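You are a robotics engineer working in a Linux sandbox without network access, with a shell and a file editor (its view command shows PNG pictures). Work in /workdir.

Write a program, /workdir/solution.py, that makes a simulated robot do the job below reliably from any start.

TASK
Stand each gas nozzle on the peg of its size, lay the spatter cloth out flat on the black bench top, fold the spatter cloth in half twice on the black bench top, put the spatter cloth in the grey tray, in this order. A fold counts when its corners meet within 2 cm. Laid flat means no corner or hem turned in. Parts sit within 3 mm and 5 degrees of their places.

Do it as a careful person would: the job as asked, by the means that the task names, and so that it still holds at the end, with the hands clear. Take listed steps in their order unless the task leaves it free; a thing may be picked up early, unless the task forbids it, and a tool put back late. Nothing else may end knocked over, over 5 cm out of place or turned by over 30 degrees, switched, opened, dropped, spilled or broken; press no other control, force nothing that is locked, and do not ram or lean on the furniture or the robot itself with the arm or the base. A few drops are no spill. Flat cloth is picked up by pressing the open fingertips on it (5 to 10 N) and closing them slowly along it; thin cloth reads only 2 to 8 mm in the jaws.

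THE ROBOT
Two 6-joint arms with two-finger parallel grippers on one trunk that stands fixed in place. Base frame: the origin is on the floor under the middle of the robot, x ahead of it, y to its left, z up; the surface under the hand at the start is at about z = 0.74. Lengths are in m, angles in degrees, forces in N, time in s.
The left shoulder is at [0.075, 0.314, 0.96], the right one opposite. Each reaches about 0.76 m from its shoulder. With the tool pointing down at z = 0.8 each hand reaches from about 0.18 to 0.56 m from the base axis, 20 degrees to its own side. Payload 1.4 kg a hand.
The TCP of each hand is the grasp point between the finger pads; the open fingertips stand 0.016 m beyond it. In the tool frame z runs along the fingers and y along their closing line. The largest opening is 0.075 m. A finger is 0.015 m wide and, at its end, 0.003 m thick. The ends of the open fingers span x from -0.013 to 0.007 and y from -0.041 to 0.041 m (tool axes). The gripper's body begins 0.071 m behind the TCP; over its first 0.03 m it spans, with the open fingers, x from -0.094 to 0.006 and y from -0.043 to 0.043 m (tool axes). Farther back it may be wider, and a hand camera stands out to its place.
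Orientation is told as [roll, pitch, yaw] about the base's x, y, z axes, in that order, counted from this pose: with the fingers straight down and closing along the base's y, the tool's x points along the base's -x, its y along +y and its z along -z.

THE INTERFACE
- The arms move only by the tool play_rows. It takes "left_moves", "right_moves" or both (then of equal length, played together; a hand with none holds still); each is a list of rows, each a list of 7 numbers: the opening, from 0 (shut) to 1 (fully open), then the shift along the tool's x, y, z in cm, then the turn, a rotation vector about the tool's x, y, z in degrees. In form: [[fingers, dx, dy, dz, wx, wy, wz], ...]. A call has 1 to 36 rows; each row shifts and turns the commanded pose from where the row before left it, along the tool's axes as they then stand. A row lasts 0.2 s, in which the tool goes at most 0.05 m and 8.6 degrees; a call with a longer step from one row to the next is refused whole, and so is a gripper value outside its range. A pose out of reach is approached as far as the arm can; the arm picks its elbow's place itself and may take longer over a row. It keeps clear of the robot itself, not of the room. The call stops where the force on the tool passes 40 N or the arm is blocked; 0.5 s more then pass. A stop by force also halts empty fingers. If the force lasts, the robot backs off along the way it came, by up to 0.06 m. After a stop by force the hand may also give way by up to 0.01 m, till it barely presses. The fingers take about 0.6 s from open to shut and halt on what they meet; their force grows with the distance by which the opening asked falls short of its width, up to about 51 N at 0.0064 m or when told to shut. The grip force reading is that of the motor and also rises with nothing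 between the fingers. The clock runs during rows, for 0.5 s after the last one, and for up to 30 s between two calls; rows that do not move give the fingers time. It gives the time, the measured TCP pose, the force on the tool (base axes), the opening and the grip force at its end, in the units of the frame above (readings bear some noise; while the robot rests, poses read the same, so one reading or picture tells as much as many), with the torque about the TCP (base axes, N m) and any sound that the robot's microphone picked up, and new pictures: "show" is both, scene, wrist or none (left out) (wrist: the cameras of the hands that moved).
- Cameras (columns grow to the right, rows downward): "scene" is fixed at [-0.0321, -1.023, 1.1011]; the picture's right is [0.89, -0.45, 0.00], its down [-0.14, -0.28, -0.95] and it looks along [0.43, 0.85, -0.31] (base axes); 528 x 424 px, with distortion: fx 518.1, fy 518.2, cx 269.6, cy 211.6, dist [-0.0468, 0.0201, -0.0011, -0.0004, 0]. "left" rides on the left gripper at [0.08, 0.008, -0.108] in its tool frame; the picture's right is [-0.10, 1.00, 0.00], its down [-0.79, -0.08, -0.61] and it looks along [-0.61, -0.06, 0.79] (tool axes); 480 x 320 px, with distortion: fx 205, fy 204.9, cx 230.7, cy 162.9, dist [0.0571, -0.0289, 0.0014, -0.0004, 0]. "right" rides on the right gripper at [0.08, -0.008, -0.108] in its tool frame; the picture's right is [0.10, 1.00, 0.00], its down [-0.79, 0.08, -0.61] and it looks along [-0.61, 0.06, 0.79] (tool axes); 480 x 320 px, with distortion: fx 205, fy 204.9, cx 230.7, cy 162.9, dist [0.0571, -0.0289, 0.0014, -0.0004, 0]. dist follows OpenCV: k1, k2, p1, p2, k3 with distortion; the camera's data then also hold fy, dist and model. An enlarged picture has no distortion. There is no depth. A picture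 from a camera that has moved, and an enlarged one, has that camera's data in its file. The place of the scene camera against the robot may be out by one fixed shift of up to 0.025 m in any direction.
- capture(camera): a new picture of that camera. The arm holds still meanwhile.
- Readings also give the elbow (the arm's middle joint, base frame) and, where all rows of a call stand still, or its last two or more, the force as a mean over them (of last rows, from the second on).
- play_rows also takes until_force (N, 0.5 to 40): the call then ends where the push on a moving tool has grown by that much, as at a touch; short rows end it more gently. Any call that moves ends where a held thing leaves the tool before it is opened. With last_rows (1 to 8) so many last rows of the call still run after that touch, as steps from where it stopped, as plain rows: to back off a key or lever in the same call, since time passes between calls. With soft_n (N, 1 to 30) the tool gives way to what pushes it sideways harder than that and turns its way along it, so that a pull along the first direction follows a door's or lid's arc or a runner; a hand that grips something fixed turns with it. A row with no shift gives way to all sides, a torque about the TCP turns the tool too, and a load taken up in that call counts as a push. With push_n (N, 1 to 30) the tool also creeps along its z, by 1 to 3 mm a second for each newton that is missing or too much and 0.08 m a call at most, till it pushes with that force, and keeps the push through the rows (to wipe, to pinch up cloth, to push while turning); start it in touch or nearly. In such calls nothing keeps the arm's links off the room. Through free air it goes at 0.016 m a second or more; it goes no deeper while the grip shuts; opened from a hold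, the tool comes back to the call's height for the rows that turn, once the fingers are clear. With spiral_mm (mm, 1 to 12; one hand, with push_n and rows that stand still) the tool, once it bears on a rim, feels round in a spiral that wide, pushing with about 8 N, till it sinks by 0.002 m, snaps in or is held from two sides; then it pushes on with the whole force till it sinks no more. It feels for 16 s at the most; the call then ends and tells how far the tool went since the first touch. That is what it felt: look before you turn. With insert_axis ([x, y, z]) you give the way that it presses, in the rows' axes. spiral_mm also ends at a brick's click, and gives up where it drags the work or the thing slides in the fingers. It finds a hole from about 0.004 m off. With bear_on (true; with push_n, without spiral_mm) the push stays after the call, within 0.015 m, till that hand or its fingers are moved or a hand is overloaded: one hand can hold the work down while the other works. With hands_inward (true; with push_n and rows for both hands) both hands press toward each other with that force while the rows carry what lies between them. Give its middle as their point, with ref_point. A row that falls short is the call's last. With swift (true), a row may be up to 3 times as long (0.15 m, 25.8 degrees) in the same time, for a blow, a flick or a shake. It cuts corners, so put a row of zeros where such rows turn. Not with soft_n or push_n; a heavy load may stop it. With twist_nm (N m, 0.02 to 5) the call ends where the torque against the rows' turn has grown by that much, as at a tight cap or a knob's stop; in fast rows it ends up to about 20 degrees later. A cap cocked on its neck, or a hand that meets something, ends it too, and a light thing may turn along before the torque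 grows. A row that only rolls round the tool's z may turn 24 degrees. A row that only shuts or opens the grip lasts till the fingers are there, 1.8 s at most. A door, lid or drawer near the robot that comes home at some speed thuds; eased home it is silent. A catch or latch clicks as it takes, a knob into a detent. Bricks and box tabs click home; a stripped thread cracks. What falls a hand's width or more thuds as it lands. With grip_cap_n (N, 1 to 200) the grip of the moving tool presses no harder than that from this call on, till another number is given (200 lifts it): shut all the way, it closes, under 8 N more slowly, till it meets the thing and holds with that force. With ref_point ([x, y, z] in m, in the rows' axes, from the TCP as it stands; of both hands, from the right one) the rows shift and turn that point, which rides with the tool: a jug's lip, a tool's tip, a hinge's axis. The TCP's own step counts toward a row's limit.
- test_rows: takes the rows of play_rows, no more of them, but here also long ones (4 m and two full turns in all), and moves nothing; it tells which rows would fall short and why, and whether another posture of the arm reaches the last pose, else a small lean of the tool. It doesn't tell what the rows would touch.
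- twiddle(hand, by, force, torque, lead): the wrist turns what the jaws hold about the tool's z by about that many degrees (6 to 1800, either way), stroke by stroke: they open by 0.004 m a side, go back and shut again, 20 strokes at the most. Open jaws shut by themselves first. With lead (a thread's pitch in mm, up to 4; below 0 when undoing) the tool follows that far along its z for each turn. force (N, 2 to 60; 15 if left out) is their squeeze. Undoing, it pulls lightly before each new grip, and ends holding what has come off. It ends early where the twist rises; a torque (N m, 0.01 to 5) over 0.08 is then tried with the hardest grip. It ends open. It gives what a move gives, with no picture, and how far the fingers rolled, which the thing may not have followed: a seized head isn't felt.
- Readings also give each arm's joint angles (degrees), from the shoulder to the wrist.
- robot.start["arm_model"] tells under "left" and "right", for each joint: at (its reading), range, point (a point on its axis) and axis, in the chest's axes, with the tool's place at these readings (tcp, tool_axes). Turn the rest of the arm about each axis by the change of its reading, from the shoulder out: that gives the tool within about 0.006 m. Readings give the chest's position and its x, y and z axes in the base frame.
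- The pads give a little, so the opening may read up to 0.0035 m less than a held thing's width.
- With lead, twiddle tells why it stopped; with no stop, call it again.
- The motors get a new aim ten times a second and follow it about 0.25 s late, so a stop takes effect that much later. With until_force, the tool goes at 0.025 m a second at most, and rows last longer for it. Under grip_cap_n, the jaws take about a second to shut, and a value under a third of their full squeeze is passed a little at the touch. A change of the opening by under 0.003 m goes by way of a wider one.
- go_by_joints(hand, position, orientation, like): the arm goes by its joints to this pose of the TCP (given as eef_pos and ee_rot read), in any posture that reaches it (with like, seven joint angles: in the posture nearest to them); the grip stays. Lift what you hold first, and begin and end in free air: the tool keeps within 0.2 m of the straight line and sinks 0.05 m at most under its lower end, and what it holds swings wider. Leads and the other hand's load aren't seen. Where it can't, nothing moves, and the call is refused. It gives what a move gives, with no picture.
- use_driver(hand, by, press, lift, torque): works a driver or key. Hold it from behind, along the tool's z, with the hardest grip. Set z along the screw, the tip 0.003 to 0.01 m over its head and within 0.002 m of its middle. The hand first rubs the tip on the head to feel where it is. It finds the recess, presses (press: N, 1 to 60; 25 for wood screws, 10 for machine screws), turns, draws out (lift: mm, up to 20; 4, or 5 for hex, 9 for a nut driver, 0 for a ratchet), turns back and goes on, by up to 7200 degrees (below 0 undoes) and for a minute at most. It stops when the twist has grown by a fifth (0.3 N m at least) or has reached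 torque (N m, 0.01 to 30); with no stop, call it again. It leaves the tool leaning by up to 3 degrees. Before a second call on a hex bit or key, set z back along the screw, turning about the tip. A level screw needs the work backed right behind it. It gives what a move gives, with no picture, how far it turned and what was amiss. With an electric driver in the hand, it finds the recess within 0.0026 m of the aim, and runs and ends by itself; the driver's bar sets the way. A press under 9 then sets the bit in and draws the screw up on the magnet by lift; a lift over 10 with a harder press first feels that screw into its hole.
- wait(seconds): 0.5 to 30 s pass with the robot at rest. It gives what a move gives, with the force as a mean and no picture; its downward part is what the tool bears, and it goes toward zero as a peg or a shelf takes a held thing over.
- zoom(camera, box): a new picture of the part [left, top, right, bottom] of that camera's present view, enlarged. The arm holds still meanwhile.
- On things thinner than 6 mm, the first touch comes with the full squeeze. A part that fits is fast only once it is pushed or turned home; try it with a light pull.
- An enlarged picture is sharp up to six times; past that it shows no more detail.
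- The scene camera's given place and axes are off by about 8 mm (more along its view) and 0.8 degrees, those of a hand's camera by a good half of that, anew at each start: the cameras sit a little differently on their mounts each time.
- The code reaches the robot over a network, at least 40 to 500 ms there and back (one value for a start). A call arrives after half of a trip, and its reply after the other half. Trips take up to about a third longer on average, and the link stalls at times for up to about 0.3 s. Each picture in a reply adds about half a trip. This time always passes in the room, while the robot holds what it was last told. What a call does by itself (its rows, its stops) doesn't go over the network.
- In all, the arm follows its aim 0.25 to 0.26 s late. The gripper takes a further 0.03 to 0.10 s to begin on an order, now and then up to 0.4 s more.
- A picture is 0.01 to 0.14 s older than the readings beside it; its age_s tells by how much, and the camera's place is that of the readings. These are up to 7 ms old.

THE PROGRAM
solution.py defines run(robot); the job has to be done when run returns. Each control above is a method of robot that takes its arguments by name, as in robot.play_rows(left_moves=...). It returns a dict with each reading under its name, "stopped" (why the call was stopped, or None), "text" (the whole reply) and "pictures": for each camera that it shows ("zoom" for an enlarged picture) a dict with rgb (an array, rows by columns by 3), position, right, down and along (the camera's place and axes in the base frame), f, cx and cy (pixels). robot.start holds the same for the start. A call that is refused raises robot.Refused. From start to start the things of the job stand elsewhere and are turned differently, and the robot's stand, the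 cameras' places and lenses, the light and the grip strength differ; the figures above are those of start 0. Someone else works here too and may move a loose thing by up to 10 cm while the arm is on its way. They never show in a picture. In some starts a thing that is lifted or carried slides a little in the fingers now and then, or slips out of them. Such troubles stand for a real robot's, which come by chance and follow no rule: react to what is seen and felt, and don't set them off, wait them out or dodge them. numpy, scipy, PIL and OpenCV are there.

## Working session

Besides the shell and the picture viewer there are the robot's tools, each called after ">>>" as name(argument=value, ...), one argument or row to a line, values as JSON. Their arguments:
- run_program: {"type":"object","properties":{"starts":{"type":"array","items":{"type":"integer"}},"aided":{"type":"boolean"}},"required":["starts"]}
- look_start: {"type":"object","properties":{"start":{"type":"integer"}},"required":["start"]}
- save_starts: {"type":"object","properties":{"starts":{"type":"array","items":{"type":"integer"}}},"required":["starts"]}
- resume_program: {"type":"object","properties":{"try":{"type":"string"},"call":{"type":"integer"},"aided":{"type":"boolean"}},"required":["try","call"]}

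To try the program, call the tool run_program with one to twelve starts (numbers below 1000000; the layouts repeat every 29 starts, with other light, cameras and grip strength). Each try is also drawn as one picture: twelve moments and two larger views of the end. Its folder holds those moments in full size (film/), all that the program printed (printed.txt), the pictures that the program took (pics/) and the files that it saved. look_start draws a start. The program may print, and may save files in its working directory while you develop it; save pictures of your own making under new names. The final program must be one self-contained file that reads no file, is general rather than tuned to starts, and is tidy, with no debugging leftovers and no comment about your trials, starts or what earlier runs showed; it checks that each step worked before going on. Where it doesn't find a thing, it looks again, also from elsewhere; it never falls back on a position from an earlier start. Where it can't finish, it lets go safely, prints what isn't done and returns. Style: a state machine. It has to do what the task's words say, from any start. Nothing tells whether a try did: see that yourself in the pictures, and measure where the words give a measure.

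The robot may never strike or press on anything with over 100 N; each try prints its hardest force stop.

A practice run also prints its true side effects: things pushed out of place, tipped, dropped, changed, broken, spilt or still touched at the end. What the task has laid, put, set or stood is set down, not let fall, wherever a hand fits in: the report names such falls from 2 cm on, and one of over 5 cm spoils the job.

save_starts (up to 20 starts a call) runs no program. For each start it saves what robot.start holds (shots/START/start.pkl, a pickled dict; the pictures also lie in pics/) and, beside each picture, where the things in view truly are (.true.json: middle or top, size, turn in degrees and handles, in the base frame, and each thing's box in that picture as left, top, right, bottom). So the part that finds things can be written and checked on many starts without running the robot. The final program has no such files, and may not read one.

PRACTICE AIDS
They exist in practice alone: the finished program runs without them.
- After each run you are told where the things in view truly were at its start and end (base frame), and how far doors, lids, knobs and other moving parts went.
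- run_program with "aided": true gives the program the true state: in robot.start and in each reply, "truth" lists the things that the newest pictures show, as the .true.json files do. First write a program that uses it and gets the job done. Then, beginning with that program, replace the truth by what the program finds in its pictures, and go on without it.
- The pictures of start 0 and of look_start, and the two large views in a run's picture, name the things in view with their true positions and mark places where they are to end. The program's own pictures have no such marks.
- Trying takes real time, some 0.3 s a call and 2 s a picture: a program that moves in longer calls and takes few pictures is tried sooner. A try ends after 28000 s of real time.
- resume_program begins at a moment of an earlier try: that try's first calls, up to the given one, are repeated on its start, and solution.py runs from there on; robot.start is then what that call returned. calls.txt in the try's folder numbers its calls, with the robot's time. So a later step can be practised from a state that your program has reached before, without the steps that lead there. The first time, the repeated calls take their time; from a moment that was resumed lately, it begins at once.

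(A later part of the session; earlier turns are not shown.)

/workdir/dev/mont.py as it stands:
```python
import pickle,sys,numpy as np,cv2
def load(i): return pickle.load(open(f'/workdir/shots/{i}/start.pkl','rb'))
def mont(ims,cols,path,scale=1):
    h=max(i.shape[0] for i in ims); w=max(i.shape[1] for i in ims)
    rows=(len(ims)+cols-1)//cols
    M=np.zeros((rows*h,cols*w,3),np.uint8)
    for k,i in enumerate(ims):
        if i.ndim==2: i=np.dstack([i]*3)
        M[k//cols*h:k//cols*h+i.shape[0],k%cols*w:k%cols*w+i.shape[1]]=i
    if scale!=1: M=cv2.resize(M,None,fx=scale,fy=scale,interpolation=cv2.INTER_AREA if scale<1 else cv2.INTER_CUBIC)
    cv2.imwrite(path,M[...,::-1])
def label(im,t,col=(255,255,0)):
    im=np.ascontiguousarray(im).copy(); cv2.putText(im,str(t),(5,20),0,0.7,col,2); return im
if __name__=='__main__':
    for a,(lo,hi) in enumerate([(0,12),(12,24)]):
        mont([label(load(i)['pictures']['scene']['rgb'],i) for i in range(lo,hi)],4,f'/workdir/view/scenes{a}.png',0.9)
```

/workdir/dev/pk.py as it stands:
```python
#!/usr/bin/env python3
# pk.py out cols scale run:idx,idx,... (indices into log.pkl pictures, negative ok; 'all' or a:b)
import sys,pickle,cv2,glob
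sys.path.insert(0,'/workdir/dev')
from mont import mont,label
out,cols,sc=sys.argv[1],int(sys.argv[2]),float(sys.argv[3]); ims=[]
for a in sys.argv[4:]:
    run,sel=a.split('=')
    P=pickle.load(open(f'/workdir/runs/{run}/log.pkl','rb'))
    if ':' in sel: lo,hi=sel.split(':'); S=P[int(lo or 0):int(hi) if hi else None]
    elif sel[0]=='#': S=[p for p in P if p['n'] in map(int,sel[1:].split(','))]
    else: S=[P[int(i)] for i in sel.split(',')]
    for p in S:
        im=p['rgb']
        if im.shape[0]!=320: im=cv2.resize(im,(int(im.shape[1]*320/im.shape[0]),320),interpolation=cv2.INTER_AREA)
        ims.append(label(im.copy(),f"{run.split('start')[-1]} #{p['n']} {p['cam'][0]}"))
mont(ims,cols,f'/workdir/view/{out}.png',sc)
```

>>> run_program(
  starts=[0,2,3,5,6,13,14,15,16,17,21,28],
  aided=true,
)

```text
start 0: the program ran to its end; ended at 390 s after 191 calls; force stops 0; side effects: none; picture: runs/080_start0/film.png
truly, at the start (base frame, m): ten millimetre gas nozzle middle [0.366, 0.531, 0.756], turned -15.0 degrees; thirteen millimetre gas nozzle middle [0.625, 0.392, 0.758], turned -105.0 degrees; sixteen millimetre gas nozzle middle [0.457, 0.342, 0.759], turned 96.0 degrees; nineteen millimetre gas nozzle middle [0.601, 0.487, 0.761], turned 48.0 degrees; twenty-two millimetre gas nozzle middle [0.561, 0.374, 0.762], turned -52.0 degrees; twenty-five millimetre gas nozzle middle [0.343, 0.399, 0.763], turned 165.0 degrees; spatter cloth middle [0.518, -0.065, 0.745], its own corners [[0.482, -0.095, 0.744], [0.379, -0.282, 0.741], [0.405, -0.151, 0.742], [0.694, 0.148, 0.765]], 52% lying open; black bench top top [0.6, -0.03, 0.74], turned -90.0 degrees; grey tray top [0.452, -0.446, 0.744], turned -95.0 degrees; wide bush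 middle [0.445, 0.79, 0.757], turned -90.0 degrees; grey tray middle [0.452, -0.446, 0.757], turned -95.0 degrees; corner boss middle [0.5, 0.79, 0.757], turned -90.0 degrees; wide bush middle [0.445, 0.84, 0.757], turned -90.0 degrees
truly, at the end (base frame, m): ten millimetre gas nozzle middle [0.366, 0.531, 0.756], turned -15.0 degrees; thirteen millimetre gas nozzle middle [0.625, 0.392, 0.758], turned -105.0 degrees; sixteen millimetre gas nozzle middle [0.457, 0.342, 0.759], turned 96.0 degrees; nineteen millimetre gas nozzle middle [0.601, 0.487, 0.761], turned 48.0 degrees; twenty-two millimetre gas nozzle middle [0.561, 0.374, 0.762], turned -52.0 degrees; twenty-five millimetre gas nozzle middle [0.343, 0.399, 0.763], turned 165.0 degrees; spatter cloth middle [0.391, -0.031, 0.745], its own corners [[0.571, 0.17, 0.741], [0.528, -0.217, 0.746], [0.349, -0.235, 0.76], [0.321, 0.191, 0.748]], 72% lying open; black bench top top [0.6, -0.03, 0.74], turned -90.0 degrees; grey tray top [0.452, -0.446, 0.744], turned -95.0 degrees; grey tray middle [0.452, -0.446, 0.757], turned -95.0 degrees; wide bush middle [0.445, 0.79, 0.757], turned -90.0 degrees
#69 L[-16,-31,0,1] s[429,329,449,351]b10 2.2 2.7
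#90 L[-6,-119,-83,-87] s[421,285,441,278]b12 2.4/2.4
#125 L[-3,-140,-17,-99] s[439,288,443,280]b8 2.7/2.2
#160 L[-77,-151,-17,-101] s[436,269,443,298]b74 1.9/2.7
#190 L[-51,-170,-13,-99] s[436,247,394,300]b15 4.1/3.5
Not done: lay the cloth flat; fold the cloth once; fold the cloth twice; put the cloth in the tray
real 955

start 2: the program ran to its end; ended at 364 s after 204 calls; force stops 0; side effects: none; picture: runs/080_start2/film.png
truly, at the start (base frame, m): ten millimetre gas nozzle middle [0.421, 0.461, 0.756], turned -51.0 degrees; thirteen millimetre gas nozzle middle [0.381, 0.414, 0.758], turned 133.0 degrees; sixteen millimetre gas nozzle middle [0.37, 0.327, 0.759], turned -24.0 degrees; nineteen millimetre gas nozzle middle [0.494, 0.387, 0.761], turned 112.0 degrees; twenty-two millimetre gas nozzle middle [0.334, 0.464, 0.762], turned -111.0 degrees; twenty-five millimetre gas nozzle middle [0.301, 0.36, 0.763], turned 32.0 degrees; spatter cloth middle [0.414, -0.014, 0.745], its own corners [[0.381, -0.046, 0.744], [0.294, -0.241, 0.741], [0.309, -0.109, 0.742], [0.571, 0.214, 0.765]], 52% lying open; black bench top top [0.55, -0.03, 0.74], turned -90.0 degrees; grey tray top [0.408, -0.443, 0.744], turned -104.0 degrees; wide bush middle [0.395, 0.79, 0.757], turned -90.0 degrees; corner boss middle [0.45, 0.79, 0.757], turned -90.0 degrees; wide bush middle [0.395, 0.84, 0.757], turned -90.0 degrees; slotted top plate middle [0.32, 0.885, 0.766], turned -90.0 degrees; corner boss middle [0.5, 0.79, 0.757], turned -90.0 degrees
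truly, at the end (base frame, m): ten millimetre gas nozzle middle [0.421, 0.461, 0.756], turned -51.0 degrees; thirteen millimetre gas nozzle middle [0.381, 0.414, 0.758], turned 133.0 degrees; sixteen millimetre gas nozzle middle [0.37, 0.327, 0.759], turned -24.0 degrees; nineteen millimetre gas nozzle middle [0.494, 0.387, 0.761], turned 112.0 degrees; twenty-two millimetre gas nozzle middle [0.334, 0.464, 0.762], turned -111.0 degrees; twenty-five millimetre gas nozzle middle [0.301, 0.36, 0.763], turned 32.0 degrees; spatter cloth middle [0.4, -0.03, 0.741], its own corners [[0.217, 0.193, 0.741], [0.225, -0.245, 0.741], [0.532, -0.245, 0.741], [0.571, 0.187, 0.741]], 96% lying open; grey tray top [0.408, -0.443, 0.744], turned -104.0 degrees; grey tray middle [0.408, -0.443, 0.757], turned -104.0 degrees; wide bush middle [0.395, 0.79, 0.757], turned -90.0 degrees; corner boss middle [0.45, 0.79, 0.757], turned -90.0 degrees
#38 L[-19,-41,-4,-4] s[418,330,444,346]b6 2.2 2.7
#76 L[0,-35,-4,3] s[446,338,442,352]b17 2.2/2.4
#131 L[-2,-36,-4,6] s[444,335,448,357]b6 0.0/2.2 2.2
#167 L[-2,-35,-4,4] s[444,341,440,358]b11 2.2/2.4
#203 L[-2,-43,-6,4] s[444,341,442,355]b6 2.2/2.4
Not done: lay the cloth flat; fold the cloth once; fold the cloth twice; put the cloth in the tray
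real 869

start 3: the program ran to its end; ended at 347 s after 188 calls; force stops 0; side effects: none; picture: runs/080_start3/film.png
truly, at the start (base frame, m): ten millimetre gas nozzle middle [0.576, 0.411, 0.756], turned 22.0 degrees; thirteen millimetre gas nozzle middle [0.347, 0.555, 0.758], turned 43.0 degrees; sixteen millimetre gas nozzle middle [0.516, 0.437, 0.759], turned 3.0 degrees; nineteen millimetre gas nozzle middle [0.486, 0.507, 0.761], turned 97.0 degrees; twenty-two millimetre gas nozzle middle [0.401, 0.509, 0.762], turned -118.0 degrees; twenty-five millimetre gas nozzle middle [0.506, 0.582, 0.763], turned 49.0 degrees; spatter cloth middle [0.509, 0.082, 0.745], its own corners [[0.477, 0.049, 0.744], [0.394, -0.148, 0.741], [0.406, -0.016, 0.742], [0.662, 0.312, 0.765]], 51% lying open; black bench top top [0.6, 0.07, 0.74], turned -90.0 degrees; grey tray top [0.519, -0.32, 0.744], turned -85.0 degrees
truly, at the end (base frame, m): ten millimetre gas nozzle middle [0.576, 0.411, 0.756], turned 22.0 degrees; sixteen millimetre gas nozzle middle [0.516, 0.437, 0.759], turned 3.0 degrees; nineteen millimetre gas nozzle middle [0.486, 0.507, 0.761], turned 97.0 degrees; twenty-two millimetre gas nozzle middle [0.401, 0.509, 0.762], turned -118.0 degrees; twenty-five millimetre gas nozzle middle [0.506, 0.582, 0.763], turned 49.0 degrees; spatter cloth middle [0.403, 0.089, 0.742], its own corners [[0.547, 0.32, 0.741], [0.572, -0.114, 0.741], [0.361, -0.133, 0.743], [0.341, 0.298, 0.743]], 80% lying open; black bench top top [0.6, 0.07, 0.74], turned -90.0 degrees; grey tray top [0.519, -0.32, 0.744], turned -85.0 degrees; grey tray middle [0.519, -0.32, 0.757], turned -85.0 degrees
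#42 L[-18,-25,-15,-38] s[403,337,428,314]b10 2.2 2.4
#63 L[-10,-152,-67,-129] s[415,269,430,281]b11 2.2/2.2
#97 L[-5,-141,-13,-156] s[432,278,434,259]b11 2.1/2.2
#143 L[-3,-169,-41,-137] s[431,272,436,283]b12 0.0/1.9 2.5
#187 L[-5,-138,-9,-143] s[433,278,433,285]b9 2.1/0.0 1.8
Not done: lay the cloth flat; fold the cloth once; fold the cloth twice; put the cloth in the tray
real 998

start 5: the program ran to its end; ended at 239 s after 128 calls; force stops 0; side effects: none; picture: runs/080_start5/film.png
truly, at the start (base frame, m): ten millimetre gas nozzle middle [0.416, 0.41, 0.756], turned 133.0 degrees; thirteen millimetre gas nozzle middle [0.365, 0.492, 0.758], turned -154.0 degrees; sixteen millimetre gas nozzle middle [0.306, 0.417, 0.759], turned -116.0 degrees; nineteen millimetre gas nozzle middle [0.567, 0.499, 0.761], turned -131.0 degrees; twenty-two millimetre gas nozzle middle [0.473, 0.343, 0.762], turned -62.0 degrees; twenty-five millimetre gas nozzle middle [0.604, 0.345, 0.763], turned -87.0 degrees; spatter cloth middle [0.462, -0.047, 0.745], its own corners [[0.424, -0.073, 0.744], [0.306, -0.252, 0.741], [0.343, -0.124, 0.742], [0.654, 0.153, 0.765]], 52% lying open; black bench top top [0.6, -0.03, 0.74], turned -90.0 degrees; grey tray top [0.469, -0.455, 0.744], turned -95.0 degrees; wide bush middle [0.445, 0.79, 0.757], turned -90.0 degrees; corner boss middle [0.5, 0.79, 0.757], turned -90.0 degrees
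truly, at the end (base frame, m): ten millimetre gas nozzle middle [0.416, 0.41, 0.756], turned 133.0 degrees; thirteen millimetre gas nozzle middle [0.365, 0.492, 0.758], turned -154.0 degrees; sixteen millimetre gas nozzle middle [0.306, 0.417, 0.759], turned -116.0 degrees; nineteen millimetre gas nozzle middle [0.567, 0.499, 0.761], turned -131.0 degrees; twenty-two millimetre gas nozzle middle [0.473, 0.343, 0.762], turned -62.0 degrees; twenty-five millimetre gas nozzle middle [0.604, 0.345, 0.763], turned -87.0 degrees; spatter cloth middle [0.363, -0.18, 0.76], its own corners [[0.416, -0.201, 0.741], [0.35, -0.244, 0.741], [0.346, -0.242, 0.745], [0.448, -0.061, 0.758]], 21% lying open; black bench top top [0.6, -0.03, 0.74], turned -90.0 degrees; grey tray top [0.469, -0.455, 0.744], turned -95.0 degrees; grey tray middle [0.469, -0.455, 0.757], turned -95.0 degrees; wide bush middle [0.445, 0.79, 0.757], turned -90.0 degrees
lay_flat: a corner of the cloth is not where it was
#40 L[-323,-238,-183,-75] s[203,292,284,340]b129 2.7
#61 L[-270,-252,-141,-157] s[373,178,366,198]b95 2.7/2.7
lay_flat: a corner of the cloth is not where it was
#74 L[-270,-252,-141,-157] s[373,178,367,160]b93
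#101 L[-212,-275,-157,-236] s[312,200,347,193]b72 4.2/2.7
lay_flat: a corner of the cloth is not where it was
#127 L[-361,-346,-232,-206] s[225,89,266,163]b15 3.4
Not done: lay the cloth flat; fold the cloth once; fold the cloth twice; put the cloth in the tray
real 782

start 6: the program ran to its end; ended at 277 s after 166 calls; force stops 0; side effects: none; picture: runs/080_start6/film.png
truly, at the start (base frame, m): ten millimetre gas nozzle middle [0.524, 0.439, 0.756], turned 126.0 degrees; thirteen millimetre gas nozzle middle [0.65, 0.454, 0.758], turned 172.0 degrees; sixteen millimetre gas nozzle middle [0.439, 0.428, 0.759], turned -138.0 degrees; nineteen millimetre gas nozzle middle [0.31, 0.47, 0.761], turned 123.0 degrees; twenty-two millimetre gas nozzle middle [0.426, 0.492, 0.762], turned -53.0 degrees; twenty-five millimetre gas nozzle middle [0.329, 0.597, 0.763], turned 134.0 degrees; spatter cloth middle [0.445, 0.08, 0.745], its own corners [[0.406, 0.056, 0.744], [0.279, -0.116, 0.741], [0.322, 0.01, 0.742], [0.648, 0.268, 0.765]], 51% lying open; black bench top top [0.6, 0.07, 0.74], turned -90.0 degrees; grey tray top [0.451, -0.37, 0.744], turned -90.0 degrees; grey tray middle [0.451, -0.37, 0.757], turned -90.0 degrees
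truly, at the end (base frame, m): ten millimetre gas nozzle middle [0.524, 0.439, 0.756], turned 126.0 degrees; thirteen millimetre gas nozzle middle [0.65, 0.454, 0.758], turned 172.0 degrees; sixteen millimetre gas nozzle middle [0.439, 0.428, 0.759], turned -138.0 degrees; nineteen millimetre gas nozzle middle [0.31, 0.47, 0.761], turned 123.0 degrees; twenty-two millimetre gas nozzle middle [0.426, 0.492, 0.762], turned -53.0 degrees; twenty-five millimetre gas nozzle middle [0.329, 0.597, 0.763], turned 134.0 degrees; spatter cloth middle [0.417, 0.029, 0.743], its own corners [[0.577, 0.256, 0.741], [0.569, -0.175, 0.751], [0.356, -0.171, 0.743], [0.357, 0.215, 0.742]], 76% lying open; black bench top top [0.6, 0.07, 0.74], turned -90.0 degrees; grey tray top [0.451, -0.37, 0.744], turned -90.0 degrees; grey tray middle [0.451, -0.37, 0.757], turned -90.0 degrees
#40 L[-19,-39,-5,2] s[423,324,434,348]b5 3.0 3.0
#75 L[-1,-35,-5,-5] s[439,333,435,347]b4 2.3/2.3
#113 L[-2,-36,-6,-3] s[441,337,430,350]b5 2.3/2.3
#143 L[-8,-51,-4,2] s[422,333,434,353]b6 2.6/1.7
#165 L[-9,-137,-54,-126] s[417,269,437,275]b6 2.3/2.3
Not done: lay the cloth flat; fold the cloth once; fold the cloth twice; put the cloth in the tray
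real 738

start 13: the program ran to its end; ended at 360 s after 207 calls; force stops 0; side effects: none; picture: runs/080_start13/film.png
truly, at the start (base frame, m): ten millimetre gas nozzle middle [0.314, 0.54, 0.756], turned 133.0 degrees; thirteen millimetre gas nozzle middle [0.326, 0.598, 0.758], turned 101.0 degrees; sixteen millimetre gas nozzle middle [0.33, 0.645, 0.759], turned 124.0 degrees; nineteen millimetre gas nozzle middle [0.566, 0.495, 0.761], turned 91.0 degrees; twenty-two millimetre gas nozzle middle [0.439, 0.523, 0.762], turned 78.0 degrees; twenty-five millimetre gas nozzle middle [0.404, 0.636, 0.763], turned 177.0 degrees; spatter cloth middle [0.496, 0.102, 0.745], its own corners [[0.457, 0.078, 0.744], [0.33, -0.095, 0.741], [0.372, 0.031, 0.742], [0.706, 0.284, 0.76]], 52% lying open; black bench top top [0.6, 0.12, 0.74], turned -90.0 degrees; grey tray top [0.465, -0.275, 0.744], turned -101.0 degrees; grey tray middle [0.465, -0.275, 0.757], turned -101.0 degrees
truly, at the end (base frame, m): ten millimetre gas nozzle middle [0.314, 0.54, 0.756], turned 133.0 degrees; thirteen millimetre gas nozzle middle [0.326, 0.598, 0.758], turned 101.0 degrees; sixteen millimetre gas nozzle middle [0.33, 0.645, 0.759], turned 124.0 degrees; nineteen millimetre gas nozzle middle [0.566, 0.495, 0.761], turned 91.0 degrees; twenty-two millimetre gas nozzle middle [0.439, 0.523, 0.762], turned 78.0 degrees; twenty-five millimetre gas nozzle middle [0.404, 0.636, 0.763], turned 177.0 degrees; spatter cloth middle [0.452, 0.096, 0.742], its own corners [[0.287, 0.319, 0.741], [0.303, -0.101, 0.741], [0.613, -0.131, 0.741], [0.572, 0.288, 0.741]], 92% lying open; black bench top top [0.6, 0.12, 0.74], turned -90.0 degrees; grey tray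 top [0.465, -0.275, 0.744], turned -101.0 degrees; grey tray middle [0.465, -0.275, 0.757], turned -101.0 degrees
#69 L[-24,-50,-55,-16] s[398,302,412,315]b24 2.1 2.3
#100 L[-1,-2,-23,-67] s[429,348,416,320]b10 2.4/2.4
#133 L[-2,-7,-20,-48] s[425,356,441,325]b8 2.3/2.3
#172 L[-1,-5,-23,-37] s[433,344,443,324]b8 2.3/2.3
lay_flat: a corner of the cloth is not where it was
#206 L[-20,-39,-19,-63] s[370,344,435,306]b4 2.6/2.6
Not done: lay the cloth flat; fold the cloth once; fold the cloth twice; put the cloth in the tray
real 877

start 14: the program ran to its end; ended at 394 s after 189 calls; force stops 0; side effects: none; picture: runs/080_start14/film.png
truly, at the start (base frame, m): ten millimetre gas nozzle middle [0.405, 0.496, 0.756], turned 58.0 degrees; thirteen millimetre gas nozzle middle [0.295, 0.395, 0.758], turned -3.0 degrees; sixteen millimetre gas nozzle middle [0.34, 0.44, 0.759], turned -85.0 degrees; nineteen millimetre gas nozzle middle [0.488, 0.425, 0.761], turned 105.0 degrees; twenty-two millimetre gas nozzle middle [0.538, 0.446, 0.762], turned 90.0 degrees; twenty-five millimetre gas nozzle middle [0.411, 0.404, 0.763], turned 34.0 degrees; spatter cloth middle [0.346, 0.026, 0.745], its own corners [[0.308, 0.0, 0.744], [0.187, -0.177, 0.741], [0.226, -0.05, 0.742], [0.541, 0.222, 0.765]], 52% lying open; black bench top top [0.5, 0.02, 0.74], turned -90.0 degrees; grey tray top [0.422, -0.388, 0.744], turned -93.0 degrees; wide bush middle [0.345, 0.84, 0.757], turned -90.0 degrees; corner boss middle [0.4, 0.84, 0.757], turned -90.0 degrees; wide bush middle [0.345, 0.89, 0.757], turned -90.0 degrees
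truly, at the end (base frame, m): ten millimetre gas nozzle middle [0.405, 0.496, 0.756], turned 58.0 degrees; thirteen millimetre gas nozzle middle [0.295, 0.395, 0.758], turned -3.0 degrees; sixteen millimetre gas nozzle middle [0.34, 0.44, 0.759], turned -85.0 degrees; nineteen millimetre gas nozzle middle [0.488, 0.425, 0.761], turned 105.0 degrees; twenty-two millimetre gas nozzle middle [0.538, 0.446, 0.762], turned 90.0 degrees; twenty-five millimetre gas nozzle middle [0.411, 0.404, 0.763], turned 34.0 degrees; spatter cloth middle [0.384, 0.008, 0.742], its own corners [[0.299, 0.224, 0.743], [0.289, -0.183, 0.746], [0.533, -0.217, 0.741], [0.555, 0.214, 0.742]], 86% lying open; black bench top top [0.5, 0.02, 0.74], turned -90.0 degrees; grey tray top [0.422, -0.388, 0.744], turned -93.0 degrees; grey tray middle [0.422, -0.388, 0.757], turned -93.0 degrees; wide bush middle [0.345, 0.84, 0.757], turned -90.0 degrees; corner boss middle [0.4, 0.84, 0.757], turned -90.0 degrees
#51 L[-17,-41,-5,-3] s[414,332,440,347]b9 2.3 2.3
#95 L[-22,-33,-3,-8] s[411,324,448,340]b2 2.3/2.3
#130 L[-2,-118,-84,-139] s[431,270,438,262]b9 2.4/0.0 2.6
#168 L[1,-142,-54,-129] s[412,276,440,282]b10 2.6/3.5
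#188 L[-33,-104,-8,-94] s[419,298,429,305]b9 2.2/1.6
Not done: lay the cloth flat; fold the cloth once; fold the cloth twice; put the cloth in the tray
real 1037

start 15: the program ran to its end; ended at 234 s after 172 calls; force stops 0; side effects: none; picture: runs/080_start15/film.png
truly, at the start (base frame, m): ten millimetre gas nozzle middle [0.484, 0.332, 0.756], turned 55.0 degrees; thirteen millimetre gas nozzle middle [0.242, 0.337, 0.758], turned 8.0 degrees; sixteen millimetre gas nozzle middle [0.338, 0.437, 0.759], turned 64.0 degrees; nineteen millimetre gas nozzle middle [0.273, 0.418, 0.761], turned -112.0 degrees; twenty-two millimetre gas nozzle middle [0.481, 0.428, 0.762], turned 149.0 degrees; twenty-five millimetre gas nozzle middle [0.236, 0.484, 0.763], turned -33.0 degrees; spatter cloth middle [0.349, -0.047, 0.745], its own corners [[0.315, -0.076, 0.745], [0.214, -0.27, 0.744], [0.239, -0.135, 0.742], [0.515, 0.175, 0.766]], 52% lying open; black bench top top [0.5, -0.03, 0.74], turned -90.0 degrees; grey tray top [0.316, -0.401, 0.744], turned -89.0 degrees; nozzle leaflet middle [0.708, 0.29, 0.873], turned -86.0 degrees; grey tray middle [0.316, -0.401, 0.757], turned -89.0 degrees
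truly, at the end (base frame, m): ten millimetre gas nozzle middle [0.484, 0.332, 0.756], turned 55.0 degrees; sixteen millimetre gas nozzle middle [0.338, 0.437, 0.759], turned 64.0 degrees; twenty-two millimetre gas nozzle middle [0.481, 0.428, 0.762], turned 149.0 degrees; twenty-five millimetre gas nozzle middle [0.236, 0.484, 0.763], turned -33.0 degrees; spatter cloth middle [0.32, -0.046, 0.744], its own corners [[0.197, 0.018, 0.742], [0.215, -0.269, 0.744], [0.227, -0.15, 0.742], [0.473, 0.18, 0.765]], 60% lying open; black bench top top [0.5, -0.03, 0.74], turned -90.0 degrees; grey tray top [0.316, -0.401, 0.744], turned -89.0 degrees; grey tray middle [0.316, -0.401, 0.757], turned -89.0 degrees
lay_flat: the fingers get no hold on the cloth
#106 L[-152,-230,-28,-30] s[549,323,504,329]b212 2.3 0.0 0.0 0.0
lay_flat: the hands do not get to their places
#122 L[-152,-230,-28,-30] s[554,323,509,331]b209
lay_flat: the hands do not get to their places
#138 L[-152,-230,-28,-30] s[554,317,512,327]b184
lay_flat: the hands do not get to their places
#154 L[-152,-230,-28,-30] s[564,321,508,331]b217
lay_flat: the left hand does not reach the cloth
#167 L[-152,-230,-28,-30] s[568,320,512,328]b218
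Not done: lay the cloth flat; fold the cloth once; fold the cloth twice; put the cloth in the tray
real 615

start 16: the program ran to its end; ended at 460 s after 266 calls; force stops 0; side effects: none; picture: runs/080_start16/film.png
truly, at the start (base frame, m): ten millimetre gas nozzle middle [0.509, 0.462, 0.756], turned 104.0 degrees; thirteen millimetre gas nozzle middle [0.572, 0.454, 0.758], turned 134.0 degrees; sixteen millimetre gas nozzle middle [0.584, 0.519, 0.759], turned -167.0 degrees; nineteen millimetre gas nozzle middle [0.449, 0.542, 0.761], turned -46.0 degrees; twenty-two millimetre gas nozzle middle [0.389, 0.542, 0.762], turned -120.0 degrees; twenty-five millimetre gas nozzle middle [0.351, 0.387, 0.763], turned 68.0 degrees; spatter cloth middle [0.45, 0.046, 0.745], its own corners [[0.417, 0.014, 0.744], [0.323, -0.178, 0.741], [0.342, -0.046, 0.742], [0.614, 0.269, 0.765]], 51% lying open; black bench top top [0.6, 0.02, 0.74], turned -90.0 degrees; grey tray top [0.45, -0.38, 0.744], turned -72.0 degrees; wide bush middle [0.445, 0.84, 0.757], turned -90.0 degrees; grey tray middle [0.45, -0.38, 0.757], turned -72.0 degrees
truly, at the end (base frame, m): ten millimetre gas nozzle middle [0.509, 0.462, 0.756], turned 104.0 degrees; thirteen millimetre gas nozzle middle [0.572, 0.454, 0.758], turned 134.0 degrees; sixteen millimetre gas nozzle middle [0.584, 0.519, 0.759], turned -167.0 degrees; nineteen millimetre gas nozzle middle [0.449, 0.542, 0.761], turned -46.0 degrees; twenty-five millimetre gas nozzle middle [0.351, 0.387, 0.763], turned 68.0 degrees; spatter cloth middle [0.355, 0.077, 0.747], its own corners [[0.36, 0.134, 0.801], [0.523, 0.121, 0.741], [0.537, 0.081, 0.741], [0.377, 0.14, 0.775]], 34% lying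 open; black bench top top [0.6, 0.02, 0.74], turned -90.0 degrees; grey tray top [0.45, -0.38, 0.744], turned -72.0 degrees; grey tray middle [0.45, -0.38, 0.757], turned -72.0 degrees
#42 L[-15,-4,-1,-1] s[417,353,443,348]b5 2.3 2.6
#75 L[-2,4,0,-23] s[442,356,442,327]b5 2.6/2.6
#107 L[-1,5,-6,-21] s[438,365,450,330]b13 2.3/2.3
#146 L[-8,-19,-1,-6] s[432,337,443,342]b4 2.3/2.3
#175 L[-2,-3,-2,0] s[438,356,437,353]b7 2.3/2.3
#204 f1 [-9,26][34,29] s[179,436,192,438]b21 turn_l 3.0/2.6
fold_second: the far end of the cloth is not to be seen
#256 f1 [-17,-6][-14,40] s[149,281,194,254]b14 unfold 3.3/4.6
unfold: the right hand does not reach the cloth
#265 L[-276,-308,-269,-332] s[151,279,196,251]b12
Not done: lay the cloth flat; fold the cloth once; fold the cloth twice; put the cloth in the tray
real 1093

start 17: the program ran to its end; ended at 286 s after 143 calls; force stops 0; side effects: none; picture: runs/080_start17/film.png
truly, at the start (base frame, m): ten millimetre gas nozzle middle [0.581, 0.482, 0.756], turned 22.0 degrees; thirteen millimetre gas nozzle middle [0.456, 0.399, 0.758], turned -76.0 degrees; sixteen millimetre gas nozzle middle [0.408, 0.298, 0.759], turned 171.0 degrees; nineteen millimetre gas nozzle middle [0.53, 0.393, 0.761], turned 13.0 degrees; twenty-two millimetre gas nozzle middle [0.595, 0.36, 0.762], turned 129.0 degrees; twenty-five millimetre gas nozzle middle [0.286, 0.37, 0.763], turned 22.0 degrees; spatter cloth middle [0.406, -0.053, 0.745], its own corners [[0.367, -0.079, 0.744], [0.246, -0.255, 0.741], [0.285, -0.128, 0.742], [0.602, 0.142, 0.765]], 52% lying open; black bench top top [0.55, -0.08, 0.74], turned -90.0 degrees; grey tray top [0.437, -0.46, 0.744], turned -85.0 degrees; wide bush middle [0.395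, 0.74, 0.757], turned -90.0 degrees; corner boss middle [0.45, 0.74, 0.757], turned -90.0 degrees; wide bush middle [0.395, 0.79, 0.757], turned -90.0 degrees; slotted top plate middle [0.32, 0.835, 0.766], turned -90.0 degrees; corner boss middle [0.5, 0.74, 0.757], turned -90.0 degrees; corner boss middle [0.45, 0.79, 0.757], turned -90.0 degrees; grey tray middle [0.437, -0.46, 0.757], turned -85.0 degrees
truly, at the end (base frame, m): ten millimetre gas nozzle middle [0.581, 0.482, 0.756], turned 22.0 degrees; thirteen millimetre gas nozzle middle [0.456, 0.399, 0.758], turned -76.0 degrees; sixteen millimetre gas nozzle middle [0.408, 0.298, 0.759], turned 171.0 degrees; nineteen millimetre gas nozzle middle [0.53, 0.393, 0.761], turned 13.0 degrees; twenty-two millimetre gas nozzle middle [0.595, 0.36, 0.762], turned 129.0 degrees; spatter cloth middle [0.295, -0.026, 0.751], its own corners [[0.188, 0.09, 0.709], [0.234, -0.13, 0.746], [0.516, -0.071, 0.744], [0.383, -0.047, 0.742]], 48% lying open; black bench top top [0.55, -0.08, 0.74], turned -90.0 degrees; grey tray top [0.437, -0.46, 0.744], turned -85.0 degrees; grey tray middle [0.437, -0.46, 0.757], turned -85.0 degrees; wide bush middle [0.395, 0.74, 0.757], turned -90.0 degrees; corner boss middle [0.45, 0.74, 0.757], turned -90.0 degrees; corner boss middle [0.5, 0.74, 0.757], turned -90.0 degrees; corner boss middle [0.45, 0.79, 0.757], turned -90.0 degrees
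lay_flat: a corner of the cloth is not where it was
#41 L[-332,-222,-183,-67] s[226,319,282,305]b148 2.8
#74 L[-259,-53,-281,-150] s[207,343,267,359]b94 3.6/2.0
lay_flat: a corner of the cloth is not where it was
#91 L[-259,-53,-281,-150] s[205,341,266,363]b91
#123 L[-215,-62,-305,-112] s[284,337,325,331]b110 3.8/1.9
lay_flat: a corner of the cloth is not where it was
#142 L[-215,-62,-305,-112] s[284,337,325,332]b110
Not done: lay the cloth flat; fold the cloth once; fold the cloth twice; put the cloth in the tray
real 800

start 21: the program ran to its end; ended at 333 s after 184 calls; force stops 0; side effects: none; picture: runs/080_start21/film.png
truly, at the start (base frame, m): ten millimetre gas nozzle middle [0.378, 0.471, 0.756], turned 170.0 degrees; thirteen millimetre gas nozzle middle [0.285, 0.463, 0.758], turned 46.0 degrees; sixteen millimetre gas nozzle middle [0.468, 0.596, 0.759], turned -119.0 degrees; nineteen millimetre gas nozzle middle [0.408, 0.623, 0.761], turned 20.0 degrees; twenty-two millimetre gas nozzle middle [0.387, 0.542, 0.762], turned 0.0 degrees; twenty-five millimetre gas nozzle middle [0.571, 0.507, 0.763], turned -29.0 degrees; spatter cloth middle [0.515, 0.141, 0.745], its own corners [[0.477, 0.116, 0.744], [0.351, -0.058, 0.741], [0.393, 0.073, 0.742], [0.729, 0.32, 0.752]], 52% lying open; black bench top top [0.6, 0.12, 0.74], turned -90.0 degrees; grey tray top [0.555, -0.311, 0.744], turned -92.0 degrees
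truly, at the end (base frame, m): ten millimetre gas nozzle middle [0.378, 0.471, 0.756], turned 170.0 degrees; thirteen millimetre gas nozzle middle [0.285, 0.463, 0.758], turned 46.0 degrees; sixteen millimetre gas nozzle middle [0.468, 0.596, 0.759], turned -119.0 degrees; nineteen millimetre gas nozzle middle [0.408, 0.623, 0.761], turned 20.0 degrees; twenty-five millimetre gas nozzle middle [0.571, 0.507, 0.763], turned -29.0 degrees; spatter cloth middle [0.453, 0.095, 0.741], its own corners [[0.273, 0.32, 0.741], [0.277, -0.119, 0.741], [0.626, -0.124, 0.741], [0.619, 0.317, 0.741]], 100% lying open; black bench top top [0.6, 0.12, 0.74], turned -90.0 degrees; grey tray top [0.555, -0.311, 0.744], turned -92.0 degrees; grey tray middle [0.555, -0.311, 0.757], turned -92.0 degrees
#41 L[-18,-34,0,-1] s[408,334,440,347]b8 2.5 2.7
#76 L[-6,-26,-2,-16] s[428,337,434,331]b10 2.3/2.3
#108 L[-4,0,-2,-10] s[434,356,436,335]b9 2.5/2.3
#140 L[0,-48,-2,-18] s[436,307,437,327]b8 2.3/1.5
#183 L[-1,-1,1,-4] s[428,359,445,345]b6 2.3/0.0 2.1
Not done: lay the cloth flat; fold the cloth once; fold the cloth twice; put the cloth in the tray
real 842

start 28: the program ran to its end; ended at 195 s after 115 calls; force stops 0; side effects: none; picture: runs/080_start28/film.png
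truly, at the start (base frame, m): ten millimetre gas nozzle middle [0.365, 0.436, 0.756], turned 17.0 degrees; thirteen millimetre gas nozzle middle [0.541, 0.446, 0.758], turned 177.0 degrees; sixteen millimetre gas nozzle middle [0.304, 0.436, 0.759], turned -139.0 degrees; nineteen millimetre gas nozzle middle [0.586, 0.397, 0.761], turned -110.0 degrees; twenty-two millimetre gas nozzle middle [0.429, 0.44, 0.762], turned -164.0 degrees; twenty-five millimetre gas nozzle middle [0.559, 0.498, 0.763], turned 62.0 degrees; spatter cloth middle [0.492, 0.013, 0.745], its own corners [[0.466, -0.02, 0.744], [0.397, -0.228, 0.745], [0.397, -0.09, 0.742], [0.623, 0.258, 0.764]], 52% lying open; black bench top top [0.6, 0.02, 0.74], turned -90.0 degrees; grey tray top [0.488, -0.378, 0.744], turned -104.0 degrees; wide bush middle [0.445, 0.84, 0.757], turned -90.0 degrees
truly, at the end (base frame, m): ten millimetre gas nozzle middle [0.365, 0.436, 0.756], turned 17.0 degrees; thirteen millimetre gas nozzle middle [0.541, 0.446, 0.758], turned 177.0 degrees; sixteen millimetre gas nozzle middle [0.304, 0.436, 0.759], turned -139.0 degrees; nineteen millimetre gas nozzle middle [0.586, 0.397, 0.761], turned -110.0 degrees; twenty-two millimetre gas nozzle middle [0.429, 0.44, 0.762], turned -164.0 degrees; twenty-five millimetre gas nozzle middle [0.559, 0.498, 0.763], turned 62.0 degrees; spatter cloth middle [0.56, 0.162, 0.761], its own corners [[0.513, 0.117, 0.748], [0.513, 0.056, 0.741], [0.596, 0.033, 0.742], [0.682, 0.22, 0.741]], 24% lying open; black bench top top [0.6, 0.02, 0.74], turned -90.0 degrees; grey tray top [0.485, -0.224, 0.744], turned -122.0 degrees; grey tray middle [0.485, -0.224, 0.757], turned -122.0 degrees
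#35 L[-261,-107,-204,-102] s[244,363,266,307]b83 3.4/1.8
lay_flat: a corner of the cloth is not where it was
#49 L[-261,-107,-204,-102] s[274,275,237,306]b74
#77 L[-314,-69,-314,-100] s[262,311,258,251]b46 2.6/2.3
lay_flat: a corner of the cloth is not where it was
#105 L[-379,-264,-234,-152] s[114,164,72,78]b7 2.9
lay_flat: the right hand does not reach the cloth
#114 L[-379,-264,-234,-152] s[93,225,129,159]b62
Not done: lay the cloth flat; fold the cloth once; fold the cloth twice; put the cloth in the tray
real 621
```

```bash
cd /workdir; ls runs/076_start1 runs/080_start2 /tmp/src_* | tr '\n' ' '; grep -n "LIFT =\|DRAPE =\|LAND =" /tmp/src_*/70_cloth.py runs/07[0-9]_start*/*.py 2>/dev/null | cut -c1-200 | sort -u -t: -k3 | head; for d in runs/076_*; do echo $d $(grep -o 'L\[[^]]*\]' $d/printed.txt | head -4); done
```

```text
/tmp/src_c12: 10_head.py 20_vision.py 25_cloth.py 30_arm.py 40_hands.py 50_survey.py 60_nozzles.py 70_cloth.py  /tmp/src_c13: 10_head.py 20_vision.py 25_cloth.py 30_arm.py 40_hands.py 50_survey.py 60_nozzles.py 70_cloth.py 90_job.py  /tmp/src_c14: 10_head.py 20_vision.py 25_cloth.py 30_arm.py 40_hands.py 50_survey.py 60_nozzles.py 70_cloth.py 90_job.py  /tmp/src_c6: 10_head.py 20_vision.py 25_cloth.py 30_arm.py 40_hands.py 50_survey.py 60_nozzles.py 70_cloth.py  /tmp/src_c7: 10_head.py 20_vision.py 25_cloth.py 30_arm.py 40_hands.py 50_survey.py 60_nozzles.py 70_cloth.py  /tmp/src_c9: 10_head.py 20_vision.py 25_cloth.py 30_arm.py 40_hands.py 50_survey.py 60_nozzles.py 70_cloth.py  /tmp/src_ctx4: 10_head.py 20_vision.py 25_cloth.py 30_arm.py 40_hands.py 50_survey.py  runs/076_start1: calls.txt film film.png log.pkl log.txt pics printed.txt solution.py  runs/080_start2: calls.txt film film.png log.pkl log.txt pics printed.txt solution.py /tmp/src_c9/70_cloth.py:187: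    DRAPE = [(0.12, 0.2), (0.22, 0.34), (0.35, 0.34), (0.35, 0.3), (0.22, 0.16), (0.1, 0.05),
/tmp/src_c6/70_cloth.py:178:    DRAPE = [(0.12, 0.2), (0.22, 0.34), (0.35, 0.34), (0.35, 0.3), (0.22, 0.16), (0.1, 0.05), (0.013, 0.01)]
/tmp/src_c7/70_cloth.py:176:    DRAPE = [(0.12, 0.2), (0.22, 0.34), (0.36, 0.34), (0.36, 0.31), (0.27, 0.25), (0.12, 0.085),
/tmp/src_c12/70_cloth.py:177:    DRAPE = [(0.26, 0.265, 0.0), (0.17, 0.2, 0.0), (0.09, 0.115, 0.0), (-0.005, 0.035, 0.0)]
/tmp/src_c13/70_cloth.py:211:    DRAPE = [(0.355, 0.27, 0.0), (0.29, 0.235, 0.0), (0.2, 0.175, 0.0), (0.11, 0.11, 0.0), (-0.005, 0.035, 0.0)]
/tmp/src_c12/70_cloth.py:178:    LAND = [(0.013, 0.009, 0.02)]
/tmp/src_c12/70_cloth.py:176:    LIFT = [(0.12, 0.2, 0.0), (0.22, 0.34, 0.0), (0.35, 0.34, 0.0), (0.35, 0.31, 0.0)]
/tmp/src_c13/70_cloth.py:210:    LIFT = [(0.12, 0.2, 0.0), (0.24, 0.34, 0.0), (0.35, 0.34, 0.0)]
runs/076_start1
runs/076_start10
runs/076_start14
runs/076_start16
runs/076_start17
runs/076_start2
runs/076_start20
runs/076_start24
runs/076_start3
runs/076_start5
runs/076_start6
runs/076_start9
```

```bash
cd /workdir; python dev/pk.py a 4 1 '080_start2=#37,38,75,76,130,131' '080_start3=#41,62,96' '080_start0=#68,89,124'
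```

```text
(no output)
```

View /workdir/view/a.png

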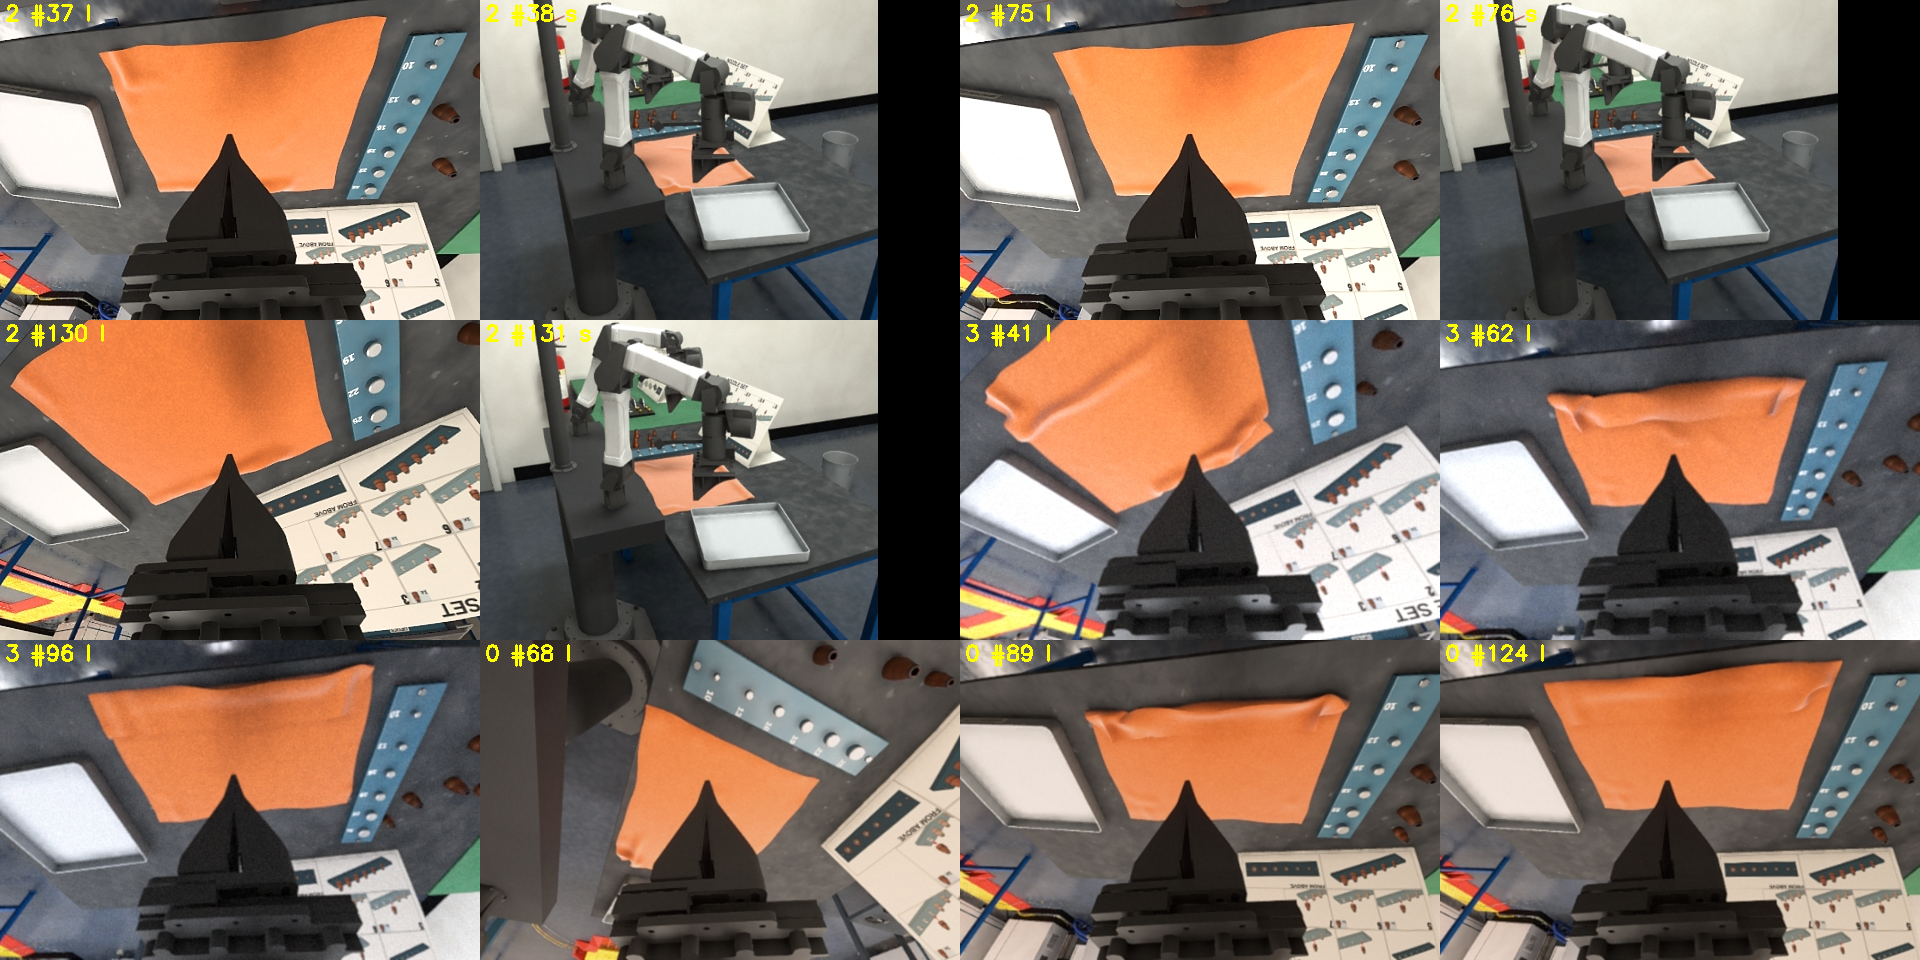

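```bash
cd /workdir; for d in runs/076_*; do echo $d $(grep -o 'sides \[[^]]*\]' $d/printed.txt $d/log.txt | grep log.txt | cut -d: -f2 | tr -d ' ' | head -4); done; grep -n "LIFT =\|DRAPE =\|LAND =" runs/076_start1/solution.py | cut -c1-160; ls runs/080_start2/film; sed -n 1,400p runs/080_start2/log.txt | grep -n "^#6[0-2] \|^#5[6-9] " | cut -c1-260
```

```text
runs/076_start1 sides[214,133,417,323] sides[321,278,416,304] sides[322,326,438,246] sides[419,347,438,352]
runs/076_start10 sides[214,133,416,323] sides[324,269,405,302] sides[370,319,431,233] sides[415,326,433,354]
runs/076_start14 sides[214,133,417,323] sides[345,265,380,305] sides[364,334,440,252] sides[420,344,440,348]
runs/076_start16 sides[214,133,417,323] sides[354,256,428,294] sides[372,336,440,251] sides[422,346,440,349]
runs/076_start17 sides[214,133,417,323] sides[320,264,390,302] sides[349,300,434,218] sides[411,309,434,313]
runs/076_start2 sides[214,133,417,323] sides[329,267,398,304] sides[353,316,439,242] sides[412,347,437,347]
runs/076_start20 sides[213,133,416,323] sides[365,276,432,303] sides[374,340,439,248] sides[422,348,439,350]
runs/076_start24 sides[214,133,417,323] sides[355,269,428,289] sides[350,328,436,256] sides[425,345,436,346]
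runs/076_start3 sides[214,133,417,322] sides[326,258,408,308] sides[349,308,435,233] sides[391,345,434,226]
runs/076_start5 sides[214,133,417,323] sides[321,270,416,298] sides[362,332,436,248] sides[423,345,436,350]
runs/076_start6 sides[214,133,416,322] sides[339,263,406,306] sides[368,309,438,242] sides[416,307,438,352]
runs/076_start9 sides[214,133,416,323] sides[343,275,431,306] sides[356,338,439,239] sides[421,346,439,352]
1661:    LIFT = [(0.12, 0.2, 0.0), (0.22, 0.34, 0.0), (0.35, 0.34, 0.0), (0.35, 0.31, 0.0)]
1662:    DRAPE = [(0.26, 0.265, 0.0), (0.17, 0.2, 0.0), (0.09, 0.115, 0.0), (-0.005, 0.035, 0.0)]
1663:    LAND = [(0.013, 0.009, 0.02)]
00_0s.png
01_22s.png
02_49s.png
03_77s.png
04_95s.png
05_125s.png
06_141s.png
07_175s.png
08_225s.png
09_265s.png
10_316s.png
11_364s.png
65:#56 t=105.8 play_rows {'left_moves': 3, 'right_moves': 3} | l [0.2322, 0.1395, 0.7594] [-2.6, 0.6, -1.3] F[1.0, -1.9, -1.2] w0.0022 50.2 | r [0.2387, -0.1981, 0.7586] [2.3, 1.7, -0.3] F[-0.1, 1.4, -0.4] w0.0024 49.9
66:#56 pinch [('l', 2.2), ('r', 2.4)]
68:#57 t=108.5 play_rows {'left_moves': 9, 'right_moves': 9} | l [0.3672, 0.1485, 0.9607] [0.5, 0.1, 0.0] F[-2.8, 0.3, -1.1] w0.0022 49.8 | r [0.3667, -0.1896, 0.957] [0.3, 0.4, -0.5] F[-3.4, -0.4, -1.2] w0.0024 49.8
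69:#58 t=111.8 play_rows {'left_moves': 12, 'right_moves': 12} | l [0.616, 0.1495, 1.1335] [1.8, -59.0, -1.5] F[-3.9, 0.6, -2.1] w0.0024 50.4 | r [0.616, -0.1915, 1.1319] [0.0, -58.1, 0.0] F[-4.6, -0.7, -3.1] w0.0024 50.1
70:#59 t=117.8 play_rows {'left_moves': 26, 'right_moves': 26} | l [0.255, 0.1459, 0.7876] [-0.6, -0.2, 0.4] F[1.1, -2.0, 0.0] w0.0024 50.6 | r [0.2558, -0.1918, 0.7827] [0.7, 0.4, -0.8] F[1.4, 0.8, -0.2] w0.0024 49.6
71:#60 t=119.2 play_rows {'left_moves': 3, 'right_moves': 3} | l [0.259, 0.1468, 0.7684] [1.1, 0.3, 0.3] F[-1.1, 0.1, 1.2] w0.0024 50.3 | r [0.2566, -0.1877, 0.7659] [-0.8, 1.0, -0.9] F[-1.7, -0.7, 0.6] w0.0024 50.0
72:#61 t=121.4 play_rows {'left_moves': 5, 'right_moves': 5} | l [0.2583, 0.1484, 0.7667] [2.0, 0.4, 0.3] F[-0.2, -0.5, 0.4] w0.0454 0.0 | r [0.258, -0.1878, 0.7656] [-1.4, 0.5, -0.7] F[-0.1, -0.2, 0.4] w0.0454 0.0
73:#62 t=123.0 play_rows {'left_moves': 4, 'right_moves': 4} | l [0.2548, 0.1521, 0.8334] [2.4, 1.1, 0.4] F[-1.4, 0.6, -0.9] w0.0454 0.0 | r [0.2567, -0.1884, 0.8297] [-1.9, 1.4, -0.7] F[0.2, -0.3, -1.2] w0.0454 0.1
```

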